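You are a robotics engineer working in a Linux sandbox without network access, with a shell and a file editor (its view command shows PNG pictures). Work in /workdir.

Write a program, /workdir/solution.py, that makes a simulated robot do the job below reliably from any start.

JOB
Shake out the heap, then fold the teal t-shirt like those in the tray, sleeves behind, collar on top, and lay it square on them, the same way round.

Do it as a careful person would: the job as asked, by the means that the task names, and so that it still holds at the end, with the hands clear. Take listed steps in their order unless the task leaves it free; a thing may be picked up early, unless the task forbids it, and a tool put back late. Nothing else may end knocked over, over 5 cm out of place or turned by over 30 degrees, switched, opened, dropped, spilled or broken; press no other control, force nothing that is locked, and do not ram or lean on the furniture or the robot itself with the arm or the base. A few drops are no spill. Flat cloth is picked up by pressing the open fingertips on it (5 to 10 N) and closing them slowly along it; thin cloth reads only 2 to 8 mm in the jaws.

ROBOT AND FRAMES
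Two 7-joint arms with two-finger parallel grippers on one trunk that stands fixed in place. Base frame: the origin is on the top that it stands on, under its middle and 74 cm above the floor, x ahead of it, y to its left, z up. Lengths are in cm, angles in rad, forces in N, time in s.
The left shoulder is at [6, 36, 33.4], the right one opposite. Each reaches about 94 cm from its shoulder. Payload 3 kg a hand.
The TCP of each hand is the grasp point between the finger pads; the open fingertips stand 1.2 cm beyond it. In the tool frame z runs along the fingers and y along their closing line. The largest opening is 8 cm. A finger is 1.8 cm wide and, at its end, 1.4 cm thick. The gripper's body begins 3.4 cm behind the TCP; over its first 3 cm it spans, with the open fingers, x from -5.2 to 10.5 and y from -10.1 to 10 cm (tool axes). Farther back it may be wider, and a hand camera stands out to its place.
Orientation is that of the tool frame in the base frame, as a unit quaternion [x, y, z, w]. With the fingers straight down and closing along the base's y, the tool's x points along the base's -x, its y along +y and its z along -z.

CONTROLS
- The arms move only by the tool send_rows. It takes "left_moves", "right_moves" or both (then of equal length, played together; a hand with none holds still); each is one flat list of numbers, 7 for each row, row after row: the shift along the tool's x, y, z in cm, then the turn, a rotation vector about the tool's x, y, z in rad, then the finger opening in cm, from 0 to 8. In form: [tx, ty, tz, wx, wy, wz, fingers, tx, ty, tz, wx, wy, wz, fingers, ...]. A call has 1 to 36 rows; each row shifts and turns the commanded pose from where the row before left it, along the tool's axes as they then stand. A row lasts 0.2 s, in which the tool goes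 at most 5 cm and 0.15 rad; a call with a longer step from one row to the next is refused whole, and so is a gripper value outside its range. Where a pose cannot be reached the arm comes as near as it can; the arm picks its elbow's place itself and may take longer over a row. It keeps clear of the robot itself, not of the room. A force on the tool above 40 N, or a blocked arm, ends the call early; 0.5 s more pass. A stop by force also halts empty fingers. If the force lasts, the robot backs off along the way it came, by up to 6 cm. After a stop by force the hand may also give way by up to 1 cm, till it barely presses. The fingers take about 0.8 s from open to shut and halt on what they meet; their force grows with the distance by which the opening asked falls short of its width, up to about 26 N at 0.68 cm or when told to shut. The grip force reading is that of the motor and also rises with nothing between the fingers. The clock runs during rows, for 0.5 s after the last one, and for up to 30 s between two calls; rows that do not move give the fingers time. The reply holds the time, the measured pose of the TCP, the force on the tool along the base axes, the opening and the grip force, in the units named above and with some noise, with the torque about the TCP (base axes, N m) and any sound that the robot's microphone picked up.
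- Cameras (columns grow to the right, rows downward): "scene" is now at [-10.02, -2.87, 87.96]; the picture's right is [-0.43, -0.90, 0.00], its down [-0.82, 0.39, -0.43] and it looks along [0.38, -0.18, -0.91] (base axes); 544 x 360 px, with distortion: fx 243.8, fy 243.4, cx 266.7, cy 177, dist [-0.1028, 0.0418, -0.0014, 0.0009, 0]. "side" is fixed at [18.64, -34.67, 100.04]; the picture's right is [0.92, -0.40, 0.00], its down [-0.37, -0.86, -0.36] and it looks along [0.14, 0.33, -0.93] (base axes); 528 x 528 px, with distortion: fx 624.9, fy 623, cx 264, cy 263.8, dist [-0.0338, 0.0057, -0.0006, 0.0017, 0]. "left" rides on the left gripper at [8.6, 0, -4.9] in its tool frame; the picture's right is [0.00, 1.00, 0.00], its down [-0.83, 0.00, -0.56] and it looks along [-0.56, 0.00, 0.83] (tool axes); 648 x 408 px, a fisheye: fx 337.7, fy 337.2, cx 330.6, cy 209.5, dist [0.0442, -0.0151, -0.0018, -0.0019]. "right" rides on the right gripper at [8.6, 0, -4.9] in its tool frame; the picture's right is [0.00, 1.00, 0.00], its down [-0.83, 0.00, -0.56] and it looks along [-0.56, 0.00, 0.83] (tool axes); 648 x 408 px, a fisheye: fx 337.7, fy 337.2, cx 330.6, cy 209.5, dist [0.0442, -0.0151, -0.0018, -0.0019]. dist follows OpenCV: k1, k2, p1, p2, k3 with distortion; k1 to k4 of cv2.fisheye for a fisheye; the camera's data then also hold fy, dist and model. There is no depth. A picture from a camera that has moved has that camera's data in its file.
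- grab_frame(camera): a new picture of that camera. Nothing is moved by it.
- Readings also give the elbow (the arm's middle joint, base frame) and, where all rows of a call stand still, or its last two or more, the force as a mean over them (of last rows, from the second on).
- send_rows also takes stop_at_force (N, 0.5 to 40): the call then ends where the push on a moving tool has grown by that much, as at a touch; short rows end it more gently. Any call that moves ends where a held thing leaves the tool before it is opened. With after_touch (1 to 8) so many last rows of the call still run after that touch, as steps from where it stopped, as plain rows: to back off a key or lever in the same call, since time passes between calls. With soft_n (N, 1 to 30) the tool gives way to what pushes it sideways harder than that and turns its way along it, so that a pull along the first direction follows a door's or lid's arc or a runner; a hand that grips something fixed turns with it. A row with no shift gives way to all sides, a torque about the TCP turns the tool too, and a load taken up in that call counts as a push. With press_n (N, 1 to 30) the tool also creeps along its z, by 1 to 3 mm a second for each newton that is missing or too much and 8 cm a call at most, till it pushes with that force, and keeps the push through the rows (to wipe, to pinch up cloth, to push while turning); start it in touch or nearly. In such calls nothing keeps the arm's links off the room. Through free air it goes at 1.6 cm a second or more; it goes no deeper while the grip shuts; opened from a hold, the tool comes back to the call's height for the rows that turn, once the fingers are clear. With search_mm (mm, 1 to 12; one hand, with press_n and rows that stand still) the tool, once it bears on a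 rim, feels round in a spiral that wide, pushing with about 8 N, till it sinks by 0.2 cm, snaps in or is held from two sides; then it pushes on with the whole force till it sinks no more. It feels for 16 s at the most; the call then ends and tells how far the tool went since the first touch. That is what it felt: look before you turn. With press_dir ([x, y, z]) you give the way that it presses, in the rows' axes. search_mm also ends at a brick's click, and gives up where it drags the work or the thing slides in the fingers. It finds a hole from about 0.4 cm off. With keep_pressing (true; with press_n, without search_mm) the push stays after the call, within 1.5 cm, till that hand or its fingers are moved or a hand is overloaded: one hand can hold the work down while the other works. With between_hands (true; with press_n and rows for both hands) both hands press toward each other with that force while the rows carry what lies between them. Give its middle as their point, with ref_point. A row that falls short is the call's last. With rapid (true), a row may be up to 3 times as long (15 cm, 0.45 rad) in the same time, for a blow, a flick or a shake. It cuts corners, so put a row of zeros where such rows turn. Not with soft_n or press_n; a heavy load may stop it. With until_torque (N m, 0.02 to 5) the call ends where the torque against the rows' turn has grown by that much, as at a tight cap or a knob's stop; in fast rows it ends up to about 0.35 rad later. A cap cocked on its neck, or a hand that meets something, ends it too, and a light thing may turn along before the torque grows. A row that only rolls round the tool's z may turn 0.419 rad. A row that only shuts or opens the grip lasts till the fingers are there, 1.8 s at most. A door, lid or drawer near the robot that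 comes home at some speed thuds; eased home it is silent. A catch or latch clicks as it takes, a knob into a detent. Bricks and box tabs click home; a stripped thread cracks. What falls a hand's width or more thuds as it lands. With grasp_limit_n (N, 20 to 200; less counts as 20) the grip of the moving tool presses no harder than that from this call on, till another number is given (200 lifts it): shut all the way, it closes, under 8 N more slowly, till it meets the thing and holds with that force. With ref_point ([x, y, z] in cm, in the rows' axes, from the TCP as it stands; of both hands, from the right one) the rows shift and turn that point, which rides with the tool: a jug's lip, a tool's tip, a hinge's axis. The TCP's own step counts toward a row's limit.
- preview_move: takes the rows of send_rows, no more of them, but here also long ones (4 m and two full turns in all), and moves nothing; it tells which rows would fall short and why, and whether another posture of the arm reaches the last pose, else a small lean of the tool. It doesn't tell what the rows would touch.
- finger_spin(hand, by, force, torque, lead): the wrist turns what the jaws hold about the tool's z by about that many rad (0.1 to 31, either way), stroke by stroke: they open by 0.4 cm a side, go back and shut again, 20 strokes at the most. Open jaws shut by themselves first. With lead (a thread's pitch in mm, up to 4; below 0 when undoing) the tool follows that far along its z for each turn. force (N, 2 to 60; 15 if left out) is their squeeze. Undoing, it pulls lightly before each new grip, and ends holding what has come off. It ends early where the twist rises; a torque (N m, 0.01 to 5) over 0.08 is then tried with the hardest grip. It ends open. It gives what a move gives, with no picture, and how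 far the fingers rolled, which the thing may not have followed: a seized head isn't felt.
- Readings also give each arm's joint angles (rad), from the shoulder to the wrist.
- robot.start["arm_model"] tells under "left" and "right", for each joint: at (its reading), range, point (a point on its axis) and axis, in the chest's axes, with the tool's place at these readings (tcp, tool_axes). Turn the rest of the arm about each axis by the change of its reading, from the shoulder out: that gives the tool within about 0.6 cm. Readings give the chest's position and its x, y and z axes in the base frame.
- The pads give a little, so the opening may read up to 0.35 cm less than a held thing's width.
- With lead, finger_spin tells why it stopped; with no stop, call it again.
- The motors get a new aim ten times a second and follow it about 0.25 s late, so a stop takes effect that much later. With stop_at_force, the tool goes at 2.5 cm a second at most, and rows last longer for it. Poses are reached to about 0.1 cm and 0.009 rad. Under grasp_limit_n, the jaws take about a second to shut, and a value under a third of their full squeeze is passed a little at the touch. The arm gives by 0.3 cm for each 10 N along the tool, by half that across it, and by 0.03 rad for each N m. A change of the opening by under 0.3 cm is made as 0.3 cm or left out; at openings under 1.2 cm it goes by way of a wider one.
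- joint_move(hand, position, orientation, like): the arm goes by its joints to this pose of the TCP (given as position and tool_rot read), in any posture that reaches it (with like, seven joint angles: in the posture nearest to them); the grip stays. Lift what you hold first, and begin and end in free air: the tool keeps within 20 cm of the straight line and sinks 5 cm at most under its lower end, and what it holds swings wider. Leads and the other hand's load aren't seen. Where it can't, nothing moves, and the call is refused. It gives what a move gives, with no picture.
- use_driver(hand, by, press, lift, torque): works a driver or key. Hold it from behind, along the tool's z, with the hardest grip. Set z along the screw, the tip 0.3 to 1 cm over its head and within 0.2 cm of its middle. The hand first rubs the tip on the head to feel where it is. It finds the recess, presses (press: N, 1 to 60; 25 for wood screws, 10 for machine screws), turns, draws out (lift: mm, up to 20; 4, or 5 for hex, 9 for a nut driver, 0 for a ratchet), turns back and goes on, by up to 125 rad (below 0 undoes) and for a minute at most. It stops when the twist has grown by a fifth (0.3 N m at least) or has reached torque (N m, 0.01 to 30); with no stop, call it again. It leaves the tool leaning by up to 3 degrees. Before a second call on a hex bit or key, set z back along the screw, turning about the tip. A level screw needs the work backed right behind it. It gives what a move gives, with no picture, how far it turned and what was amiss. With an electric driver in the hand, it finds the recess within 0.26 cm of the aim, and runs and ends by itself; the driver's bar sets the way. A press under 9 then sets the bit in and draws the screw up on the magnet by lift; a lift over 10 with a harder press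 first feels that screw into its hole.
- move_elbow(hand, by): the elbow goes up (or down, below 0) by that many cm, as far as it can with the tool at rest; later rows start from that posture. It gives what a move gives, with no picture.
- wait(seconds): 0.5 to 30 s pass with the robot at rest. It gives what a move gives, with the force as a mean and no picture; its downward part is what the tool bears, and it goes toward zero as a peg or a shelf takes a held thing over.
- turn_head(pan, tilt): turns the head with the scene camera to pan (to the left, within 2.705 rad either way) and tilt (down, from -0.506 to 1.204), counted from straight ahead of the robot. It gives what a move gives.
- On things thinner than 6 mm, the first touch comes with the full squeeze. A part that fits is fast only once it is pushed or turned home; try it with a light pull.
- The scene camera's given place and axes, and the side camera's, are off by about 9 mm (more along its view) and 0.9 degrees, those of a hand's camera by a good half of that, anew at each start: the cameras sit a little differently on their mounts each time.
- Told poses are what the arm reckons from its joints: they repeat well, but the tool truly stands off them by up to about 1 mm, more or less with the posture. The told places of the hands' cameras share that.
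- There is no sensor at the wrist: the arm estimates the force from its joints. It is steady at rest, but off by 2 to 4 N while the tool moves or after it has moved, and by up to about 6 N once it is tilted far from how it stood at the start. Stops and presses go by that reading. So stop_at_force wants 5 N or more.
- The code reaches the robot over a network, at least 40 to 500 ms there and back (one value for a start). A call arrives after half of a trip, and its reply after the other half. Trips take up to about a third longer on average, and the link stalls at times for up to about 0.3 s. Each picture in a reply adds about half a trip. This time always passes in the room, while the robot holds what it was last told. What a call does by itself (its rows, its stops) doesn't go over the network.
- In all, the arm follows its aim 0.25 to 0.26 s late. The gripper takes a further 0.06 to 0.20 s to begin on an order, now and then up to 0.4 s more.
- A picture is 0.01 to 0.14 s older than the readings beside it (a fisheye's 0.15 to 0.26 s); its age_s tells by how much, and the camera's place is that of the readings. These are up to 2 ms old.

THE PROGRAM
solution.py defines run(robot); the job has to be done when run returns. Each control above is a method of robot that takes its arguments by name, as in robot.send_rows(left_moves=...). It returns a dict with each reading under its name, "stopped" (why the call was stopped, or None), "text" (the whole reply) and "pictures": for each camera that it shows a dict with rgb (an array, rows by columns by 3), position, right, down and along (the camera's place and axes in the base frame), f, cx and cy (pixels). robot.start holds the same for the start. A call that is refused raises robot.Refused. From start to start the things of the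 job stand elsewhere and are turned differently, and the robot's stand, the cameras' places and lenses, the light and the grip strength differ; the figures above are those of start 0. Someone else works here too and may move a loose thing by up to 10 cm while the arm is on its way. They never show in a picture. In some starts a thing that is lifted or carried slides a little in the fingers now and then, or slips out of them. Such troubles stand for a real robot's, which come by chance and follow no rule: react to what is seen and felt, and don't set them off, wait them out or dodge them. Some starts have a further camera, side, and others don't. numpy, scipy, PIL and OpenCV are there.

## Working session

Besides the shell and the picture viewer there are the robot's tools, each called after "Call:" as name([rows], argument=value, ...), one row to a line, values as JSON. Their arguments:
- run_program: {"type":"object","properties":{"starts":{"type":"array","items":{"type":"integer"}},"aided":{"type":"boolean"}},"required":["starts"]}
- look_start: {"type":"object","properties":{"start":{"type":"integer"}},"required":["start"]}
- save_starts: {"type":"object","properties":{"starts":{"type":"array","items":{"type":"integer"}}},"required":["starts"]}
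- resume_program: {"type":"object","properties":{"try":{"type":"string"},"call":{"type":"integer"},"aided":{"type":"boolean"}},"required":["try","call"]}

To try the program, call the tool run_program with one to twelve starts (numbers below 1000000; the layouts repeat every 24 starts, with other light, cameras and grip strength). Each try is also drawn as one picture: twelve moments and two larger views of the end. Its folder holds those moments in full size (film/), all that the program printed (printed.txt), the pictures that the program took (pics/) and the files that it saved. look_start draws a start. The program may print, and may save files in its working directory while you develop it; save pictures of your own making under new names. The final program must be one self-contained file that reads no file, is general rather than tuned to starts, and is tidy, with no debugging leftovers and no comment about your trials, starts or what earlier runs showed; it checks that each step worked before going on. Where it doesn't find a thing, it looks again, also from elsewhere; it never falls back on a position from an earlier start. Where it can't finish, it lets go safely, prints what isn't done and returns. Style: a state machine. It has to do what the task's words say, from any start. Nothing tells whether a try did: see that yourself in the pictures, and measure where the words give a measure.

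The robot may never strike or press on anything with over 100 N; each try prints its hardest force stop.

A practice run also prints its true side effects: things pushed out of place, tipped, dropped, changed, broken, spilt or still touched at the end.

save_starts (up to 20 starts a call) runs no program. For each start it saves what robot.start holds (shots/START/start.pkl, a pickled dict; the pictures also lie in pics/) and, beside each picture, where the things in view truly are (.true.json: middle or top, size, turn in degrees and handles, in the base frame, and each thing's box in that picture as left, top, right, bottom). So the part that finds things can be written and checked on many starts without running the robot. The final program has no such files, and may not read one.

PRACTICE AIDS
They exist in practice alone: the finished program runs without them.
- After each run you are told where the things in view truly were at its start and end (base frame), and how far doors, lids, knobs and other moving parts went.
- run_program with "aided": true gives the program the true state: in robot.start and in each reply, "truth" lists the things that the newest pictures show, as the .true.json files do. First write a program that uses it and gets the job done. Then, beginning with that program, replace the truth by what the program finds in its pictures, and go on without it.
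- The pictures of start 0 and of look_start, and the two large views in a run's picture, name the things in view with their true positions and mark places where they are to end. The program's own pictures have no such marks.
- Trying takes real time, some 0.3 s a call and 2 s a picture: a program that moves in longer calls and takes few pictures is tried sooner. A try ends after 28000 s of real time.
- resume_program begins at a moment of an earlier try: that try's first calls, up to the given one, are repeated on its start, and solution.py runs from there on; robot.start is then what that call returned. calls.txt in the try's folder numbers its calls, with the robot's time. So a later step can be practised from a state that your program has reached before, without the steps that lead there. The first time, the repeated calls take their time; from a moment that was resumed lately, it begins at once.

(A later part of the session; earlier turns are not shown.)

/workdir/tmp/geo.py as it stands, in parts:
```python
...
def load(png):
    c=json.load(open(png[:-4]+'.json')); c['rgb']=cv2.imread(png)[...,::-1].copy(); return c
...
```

```bash
cd /workdir && cat runs/024_start6/log.txt | cut -c1-330 | tail -32; echo; cat runs/024_start7/log.txt | cut -c1-330 | grep -B8 -A3 SETBACK;  cat runs/024_start3/log.txt | cut -c1-330 | grep -B6 -A1 SETBACK
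```

```text
sleeve 1 [5.28, -2.53]
sleeve -1 [4.73, -2.57]
[STATE fold_sides] t=156.9 real=1015 L [46.2, -4.95, 52.7, -0.0, -0.31, 0.0] gap=8.0 F=[-0.5, 0.5, 0.5] R [44.05, -47.98, 28.0, 0.6, -0.0, -0.0] gap=8.0 F=[-1.6, 0.2, 1.2]
side 1 [17.02, 35.03]
[pinched] t=165.1 real=1065 L [56.36, 13.03, 1.55, 0.04, 0.0, -0.0] gap=0.43 F=[-1.3, 0.4, 8.2] R [23.26, 9.43, 1.5, 0.04, 0.0, 0.0] gap=0.23 F=[1.3, -1.4, 4.9]
side -1 [17.57, 35.07]
SHORT stopped in row 4 (left hand): the arm was blocked (arm near the other arm); the commanded pose is now the measured one [] 
SETBACK stopped in row 4 (left hand): the arm was blocked (arm near the other arm); the commanded pose is now the measured one
elbow left 24.85 [29.51, 31.48, 55.62]
[STATE inspect] t=176.5 real=1157 L [50.72, -3.81, 12.82, 0.04, 0.0, 0.0] gap=3.51 F=[0.8, 0.0, 0.9] R [30.1, -3.73, 12.96, 0.04, -0.01, 0.0] gap=3.55 F=[-0.4, 0.9, 1.2]
elbow left 7.27 [20.09, 26.9, 61.41]
  TRUTH  {'centre': [45.4, -6.1, 0.6], 'top_z': 3.8, 'own_corners': [[23.7, -20.8, 0.6], [22.5, -0.3, 1.2], [53.5, 1.7, 1.3], [54.7, -19.5, 0.1]], 'neck': [65.2, -2.1, 0.2], 'lies_open': 0.73}
inspect area 1107.24 cut False hem [63.8, -10.68] 170.2 1.28 neck 1.9 40.88 0.65 motif 0.0 near 25.0
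[STATE take_corners] t=181.5 real=1165 L [46.16, -5.22, 52.75, 0.0, -0.32, 0.0] gap=8.0 F=[0.3, 0.1, 0.3] R [43.98, -48.01, 28.03, 0.6, 0.0, -0.0] gap=8.0 F=[-0.2, -0.3, 2.8]
[pinched] t=191.2 real=1214 L [64.54, 2.52, 1.66, -3.17, 0.0, -0.0] gap=0.35 F=[0.1, 0.3, 7.2] R [23.79, 3.93, 1.81, -0.03, -0.01, 0.0] gap=0.27 F=[0.8, -1.3, 7.1]
[STATE spread] t=191.2 real=1214 L [64.54, 2.52, 1.66, -3.17, 0.0, -0.0] gap=0.35 F=[0.1, 0.3, 7.2] R [23.79, 3.93, 1.81, -0.03, -0.01, 0.0] gap=0.27 F=[0.8, -1.3, 7.1]
[up] t=198.9 real=1320 L [52.2, 14.07, 53.73, -1.58, -0.0, -0.0] gap=0.31 F=[0.0, -1.7, 0.0] R [51.77, -28.59, 53.88, 1.57, 0.0, 0.0] gap=0.27 F=[-1.9, 0.4, 1.7]
[laid] t=205.4 real=1404 L [25.11, 13.82, 2.97, -1.57, 0.0, -0.0] gap=0.31 F=[0.9, -1.9, 1.2] R [25.04, -28.61, 2.96, 1.57, -0.4, -0.21] gap=0.27 F=[1.3, -3.1, 1.1]
elbow left -8.36 [2.11, 31.11, 65.5]
[STATE inspect] t=210.0 real=1439 L [27.08, 11.51, 12.95, -1.57, 0.0, -0.0] gap=3.55 F=[0.5, -0.8, -0.5] R [25.93, -28.26, 13.01, 1.57, -0.4, -0.21] gap=3.47 F=[-0.3, -2.0, 0.7]
  TRUTH  {'centre': [35.4, -4.5, 0.6], 'top_z': 3.0, 'own_corners': [[49.7, -24.4, 0.2], [27.0, -28.4, 0.5], [37.0, 3.1, 2.1], [52.7, 7.3, 0.7]], 'neck': [29.0, 14.6, 0.2], 'lies_open': 0.75}
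inspect area 1108.96 cut False hem [37.55, -26.63] 100.55 0.94 neck -2.6 40.22 0.94 motif 0.0 near 24.8
[STATE take_corners] t=213.9 real=1446 L [46.56, -5.0, 52.63, 0.0, -0.32, -0.0] gap=8.0 F=[0.4, 1.0, 0.5] R [44.03, -48.13, 27.9, 0.59, 0.0, 0.0] gap=7.96 F=[-0.6, 1.0, 1.7]
[pinched] t=223.9 real=1496 L [51.94, 6.03, 1.47, -3.42, -0.0, -0.0] gap=0.39 F=[-0.1, -0.1, 6.4] R [25.3, 13.63, 1.69, -0.28, -0.0, -0.01] gap=0.23 F=[-0.5, -1.8, 7.1]
[STATE spread] t=223.9 real=1496 L [51.94, 6.03, 1.47, -3.42, -0.0, -0.0] gap=0.39 F=[-0.1, -0.1, 6.4] R [25.3, 13.63, 1.69, -0.28, -0.0, -0.01] gap=0.23 F=[-0.5, -1.8, 7.1]
[up] t=231.1 real=1585 L [51.95, 9.5, 53.7, -1.57, 0.0, 0.0] gap=0.39 F=[0.1, -0.8, -0.5] R [51.85, -20.12, 53.69, 1.57, 0.0, 0.0] gap=0.23 F=[-0.4, -1.5, 2.2]
[laid] t=237.4 real=1642 L [25.14, 9.56, 2.78, -1.57, 0.0, 0.0] gap=0.39 F=[0.4, -0.3, 1.1] R [24.65, -20.02, 3.1, 1.57, -0.25, -0.05] gap=0.2 F=[-0.4, -2.4, 3.1]
elbow left -12.09 [0.8, 30.4, 65.2]
[STATE inspect] t=241.9 real=1665 L [25.07, 9.52, 12.82, -1.57, 0.01, 0.0] gap=3.47 F=[0.2, -0.5, 0.4] R [26.16, -18.79, 13.1, 1.57, -0.25, -0.05] gap=3.51 F=[-2.2, -1.2, 1.2]
  TRUTH  {'centre': [40.3, -7.1, 0.6], 'top_z': 3.2, 'own_corners': [[56.5, 12.7, 1.9], [65.2, -14.6, 0.2], [43.1, -24.7, 1.9], [22.5, 10.3, 0.1]], 'neck': [22.3, -16.0, 0.3], 'lies_open': 0.87}
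  TRUTH  {'centre': [40.3, -7.1, 0.6], 'top_z': 3.2, 'own_corners': [[56.5, 12.7, 1.9], [65.2, -14.6, 0.2], [43.1, -24.7, 1.9], [22.5, 10.3, 0.1]], 'neck': [22.3, -16.0, 0.3], 'lies_open': 0.87}
inspect area 1302.6 cut False hem [61.79, 0.18] -159.58 0.65 neck -2.28 40.87 0.82 motif 0.0 near 24.8

inspect area 1431.64 cut False hem [21.73, -9.55] 2.54 0.41 neck 0.85 41.76 0.43 motif 0.0 near 25.0
sleeve 1 [5.32, -4.03]
sleeve -1 [4.1, -1.95]
[STATE fold_sides] t=149.6 real=1032 L [44.28, -9.84, 52.96, 0.0, -0.27, -0.0] gap=7.99 F=[-1.6, 1.9, -1.7] R [44.0, -48.1, 27.94, 0.6, -0.0, 0.0] gap=7.96 F=[-0.7, 1.2, -2.7]
side 1 [16.98, 36.53]
[pinched] t=156.7 real=1078 L [57.03, 9.72, 1.4, 0.06, 0.0, -0.01] gap=0.58 F=[-0.8, -1.4, 6.2] R [22.3, 4.93, 1.46, 0.06, 0.01, -0.0] gap=0.72 F=[-1.8, -0.6, 6.6]
side -1 [18.2, 34.45]
SHORT stopped in row 12 (right hand): the force on the tool passed its limit at 40 N (the readings are from after the stop); the commanded pose is now the measured one [] 
SETBACK stopped in row 12 (right hand): the force on the tool passed its limit at 40 N (the readings are from after the stop); the commanded pose is now the measured one
[STATE inspect] t=166.1 real=1164 L [54.61, -5.34, 12.46, 0.06, -0.0, 0.01] gap=3.47 F=[-1.4, 2.1, -0.8] R [57.37, -25.63, 14.22, 0.07, -0.01, 0.0] gap=3.55 F=[-0.6, 2.0, -3.6]
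  TRUTH  {'centre': [44.5, -9.5, 0.6], 'top_z': 3.2, 'own_corners': [[22.5, -24.5, 0.3], [22.2, -4.4, 1.6], [53.4, -0.5, 1.9], [54.6, -23.5, 0.1]], 'neck': [64.3, -6.3, 0.2], 'lies_open': 0.74}
inspect area 1132.28 cut False hem [63.17, -13.82] 171.52 1.04 neck 2.22 41.11 0.66 motif 0.0 near 25.0
sleeve 1 [6.6, -1.49]
[STATE pull_sleeves] t=162.6 real=1155 L [46.58, -4.24, 52.23, 0.0, -0.39, 0.0] gap=8.01 F=[-0.4, 0.8, -0.4] R [44.01, -48.01, 27.88, 0.6, 0.0, 0.0] gap=8.01 F=[-1.3, -0.2, -0.5]
sleeve 1 [6.6, -1.49]
sleeve -1 [3.97, -0.02]
[pinched] t=170.8 real=1213 L [50.17, 15.65, 1.72, -1.45, 0.0, -0.01] gap=0.47 F=[-0.4, 1.0, 7.5] R [52.69, -18.55, 1.64, 1.69, -0.0, 0.0] gap=0.47 F=[-3.1, 0.0, 8.3]
SHORT stopped in row 7 (left hand): the held thing left the tool; the commanded pose is now the measured one [] 
SETBACK stopped in row 7 (left hand): the held thing left the tool; the commanded pose is now the measured one
[STATE inspect] t=179.1 real=1306 L [47.9, 22.3, 12.56, -1.46, -0.02, 0.2] gap=4.0 F=[-0.2, 0.5, -2.1] R [53.16, -22.66, 12.53, 1.69, 0.03, -0.2] gap=4.06 F=[-0.8, -1.4, -1.0]
--
[pinched] t=268.3 real=1830 L [19.66, -18.03, 1.42, 0.06, -0.0, 0.0] gap=0.23 F=[1.0, 1.2, 6.8] R [51.92, -20.27, 1.49, 0.05, 0.0, 0.0] gap=0.34 F=[-1.2, 0.9, 5.9]
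[STATE fold_hem] t=274.6 real=1871 L [19.22, -8.69, 12.51, 0.06, 0.0, 0.0] gap=3.04 F=[-0.1, -1.5, -2.1] R [50.96, -3.53, 12.44, 0.05, 0.0, -0.01] gap=3.04 F=[-1.5, 0.4, 0.4]
elbow right 6.27 [2.79, -32.18, 65.71]
  TRUTH  {'centre': [39.3, -2.6, 0.8], 'top_z': 3.5, 'own_corners': [[17.2, -8.1, 1.2], [19.7, 2.4, 1.6], [47.6, 2.6, 1.5], [48.2, -4.1, 2.5]], 'neck': [59.2, -1.2, 0.2], 'lies_open': 0.52}
measure [16.63, -4.09] 0.06 width 18.1 length 43.5 out 0.53
SHORT stopped in row 18 (left hand): the arm was blocked (arm near the other arm); the commanded pose is now the measured one [] 
SETBACK stopped in row 18 (left hand): the arm was blocked (arm near the other arm); the commanded pose is now the measured one
elbow left -7.3 [-0.07, 37.89, 65.4]
```

```bash
cd /workdir && cp dev/job.py old/job_v3.py && grep -h -i "hardest\|force stop" runs/022_start2/printed.txt runs/022_start8/printed.txt runs/024_start7/printed.txt | head; cat runs/024_start9/log.txt | tail -22 | cut -c1-330; python3 - <<'EOF'
import json,glob
for s in range(24):
    t=json.load(open(glob.glob(f'/workdir/shots/{s}/pics/*scene.true.json')[0]))
    t=t['things'] if isinstance(t,dict) and 'things' in t else t
    if s==0: print(json.dumps(t)[:2500])
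EOF
```

```text
sleeve 1 [7.22, -4.78]
sleeve -1 [5.25, -1.57]
[STATE fold_sides] t=149.2 real=1004 L [46.58, -3.94, 52.12, -0.0, -0.39, 0.0] gap=7.97 F=[0.0, 1.3, 2.9] R [43.99, -48.03, 28.13, 0.6, 0.0, -0.0] gap=7.99 F=[0.3, 0.1, 1.7]
side 1 [15.08, 37.28]
[pinched] t=156.4 real=1040 L [55.63, 11.6, 1.45, 0.04, 0.0, -0.01] gap=0.35 F=[0.9, -2.4, 5.9] R [20.06, 10.02, 1.71, 0.03, 0.0, 0.0] gap=0.19 F=[-1.1, 0.1, 5.7]
side -1 [17.05, 34.07]
[pinched] t=170.3 real=1157 L [20.87, -18.81, 1.53, 0.03, 0.0, -0.0] gap=0.35 F=[0.0, -0.3, 6.5] R [53.58, -20.25, 1.57, 0.03, -0.0, 0.0] gap=0.38 F=[-2.9, -1.7, 6.4]
[STATE fold_hem] t=175.7 real=1231 L [20.67, -9.39, 12.6, 0.03, -0.0, 0.01] gap=2.94 F=[0.3, 0.0, -0.2] R [52.92, -6.48, 12.52, 0.03, 0.0, 0.0] gap=2.97 F=[-0.6, -0.7, 0.3]
  TRUTH  {'centre': [40.9, -4.1, 0.9], 'top_z': 3.5, 'own_corners': [[18.9, -7.8, 1.3], [18.4, -1.7, 0.8], [50.8, 5.7, 1.8], [49.8, -9.4, 1.2]], 'neck': [60.9, -4.0, 0.2], 'lies_open': 0.54}
measure [18.59, -4.72] 0.04 width 18.62 length 43.31 out 0.95
[pinched] t=189.3 real=1291 L [19.82, 2.54, 1.73, -1.54, 0.01, -0.2] gap=0.24 F=[1.3, 0.1, 5.8] R [20.25, -11.91, 2.04, 1.61, -0.01, 0.15] gap=0.22 F=[-2.4, 0.0, 4.1]
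[landed] t=194.1 real=1349 L [57.88, 4.28, 3.97, -1.53, -0.3, -0.2] gap=0.24 F=[-0.1, -0.8, -0.3] R [58.43, -10.46, 4.18, 1.61, -0.3, 0.2] gap=0.22 F=[-2.8, 0.5, 1.7]
[STATE stack] t=196.8 real=1384 L [57.82, 4.25, 14.0, -1.53, -0.3, -0.2] gap=3.54 F=[1.3, 0.1, 1.5] R [58.39, -10.53, 14.12, 1.61, -0.3, 0.2] gap=3.51 F=[0.3, -0.5, 1.1]
elbow right -6.93 [0.91, -38.41, 65.6]
  TRUTH  {'centre': [51.4, -4.0, 1.4], 'top_z': 4.7, 'own_corners': [[59.0, -6.0, 2.9], [58.9, 1.0, 2.9], [53.3, 5.9, 1.8], [53.8, -8.9, 1.2]], 'neck': [64.1, -2.4, -0.3], 'lies_open': 0.3}
pile [41.5, 39.03] 10.46 [17.71, 21.75] 371.36 [2.81, 0.45]
  TRUTH  {'centre': [51.4, -4.0, 1.4], 'top_z': 4.7, 'own_corners': [[59.0, -6.0, 2.9], [58.9, 1.0, 2.9], [53.3, 5.9, 1.8], [53.8, -8.9, 1.2]], 'neck': [64.1, -2.4, -0.3], 'lies_open': 0.3}
measure [40.96, -5.72] 0.17 width 19.5 length 24.37 out 0.82
[pinched] t=212.4 real=1484 L [41.69, 2.14, 1.98, -1.4, 0.03, -0.15] gap=0.76 F=[0.9, -1.5, 6.7] R [44.27, -12.79, 2.46, 1.74, -0.02, 0.15] gap=0.81 F=[0.7, -1.9, 6.1]
[stacked] t=223.1 real=1658 L [48.38, 48.23, 7.92, -1.39, 0.04, -0.2] gap=0.73 F=[-0.4, -1.8, 0.2] R [51.1, 32.87, 8.0, 1.75, 0.05, 0.3] gap=0.73 F=[-2.5, -1.2, 0.6]
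[STATE check] t=225.7 real=1690 L [49.54, 48.38, 14.78, -1.38, 0.06, -0.2] gap=3.54 F=[0.4, -0.2, -1.0] R [52.53, 33.1, 14.73, 1.75, 0.1, 0.3] gap=3.54 F=[-0.9, -0.3, 0.4]
  TRUTH  {'centre': [42.6, 39.2, 6.1], 'top_z': 8.4, 'own_corners': [[38.5, 32.7, 4.7], [37.9, 42.1, 5.3], [37.0, 45.2, 5.3], [39.8, 32.7, 6.3]], 'neck': [28.9, 37.4, 4.0], 'lies_open': 0.3}
[{"name": "teal t-shirt", "centre": [24.9, -18.8, 3.2], "corners": [[34.2, -25.2, 0.4], [21.8, -6.4, 0.8], [15.7, -13.0, 0.2], [30.5, -29.6, 0.3]], "top_z": 11.1, "own_corners": [[32.8, -19.4, 0.1], [25.5, -19.2, 0.1], [21.3, -8.3, 0.1], [29.2, -27.2, 0.1]], "lies_open": 0.21, "neck": [16.9, -15.4, 0.5], "box": [239, 159, 288, 211]}]
```

```bash
cd /workdir/tmp && cat fin.py && python3 fin.py 24 1 9 10
```

```text
import sys
from stage import *
# fin.py RUN starts... : strip, packet, on pile (top, side) for finished tries
run=int(sys.argv[1]); ims=[]
def fit(im,tag):
    im=im.astype(np.float32); m=np.median(im[...,1]); im=np.clip((im/m)**1.3*125,0,255).astype(np.uint8)
    s=min(390/im.shape[1],310/im.shape[0]); im=cv2.resize(im,None,fx=s,fy=s,interpolation=cv2.INTER_CUBIC)
    o=np.zeros((310,390,3),np.uint8); o[:im.shape[0],:im.shape[1]]=im[:310,:390]; cv2.putText(o,tag,(4,16),0,.55,(255,255,0),2); return o
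for s in sys.argv[2:]:
    P=pics(run,s,'left'); rd=lambda f:cv2.imread(f)[...,::-1]
    for f,b in((P[-5],(200,0,450,290)),(P[-3],(170,10,480,290)),(P[-2],(170,10,480,290)),(P[-1],(170,60,560,380))):
        ims.append(fit(rd(f)[b[1]:b[3],b[0]:b[2]],s+':'+f.split('/')[-1][:3]))
sheet(ims,4)
```

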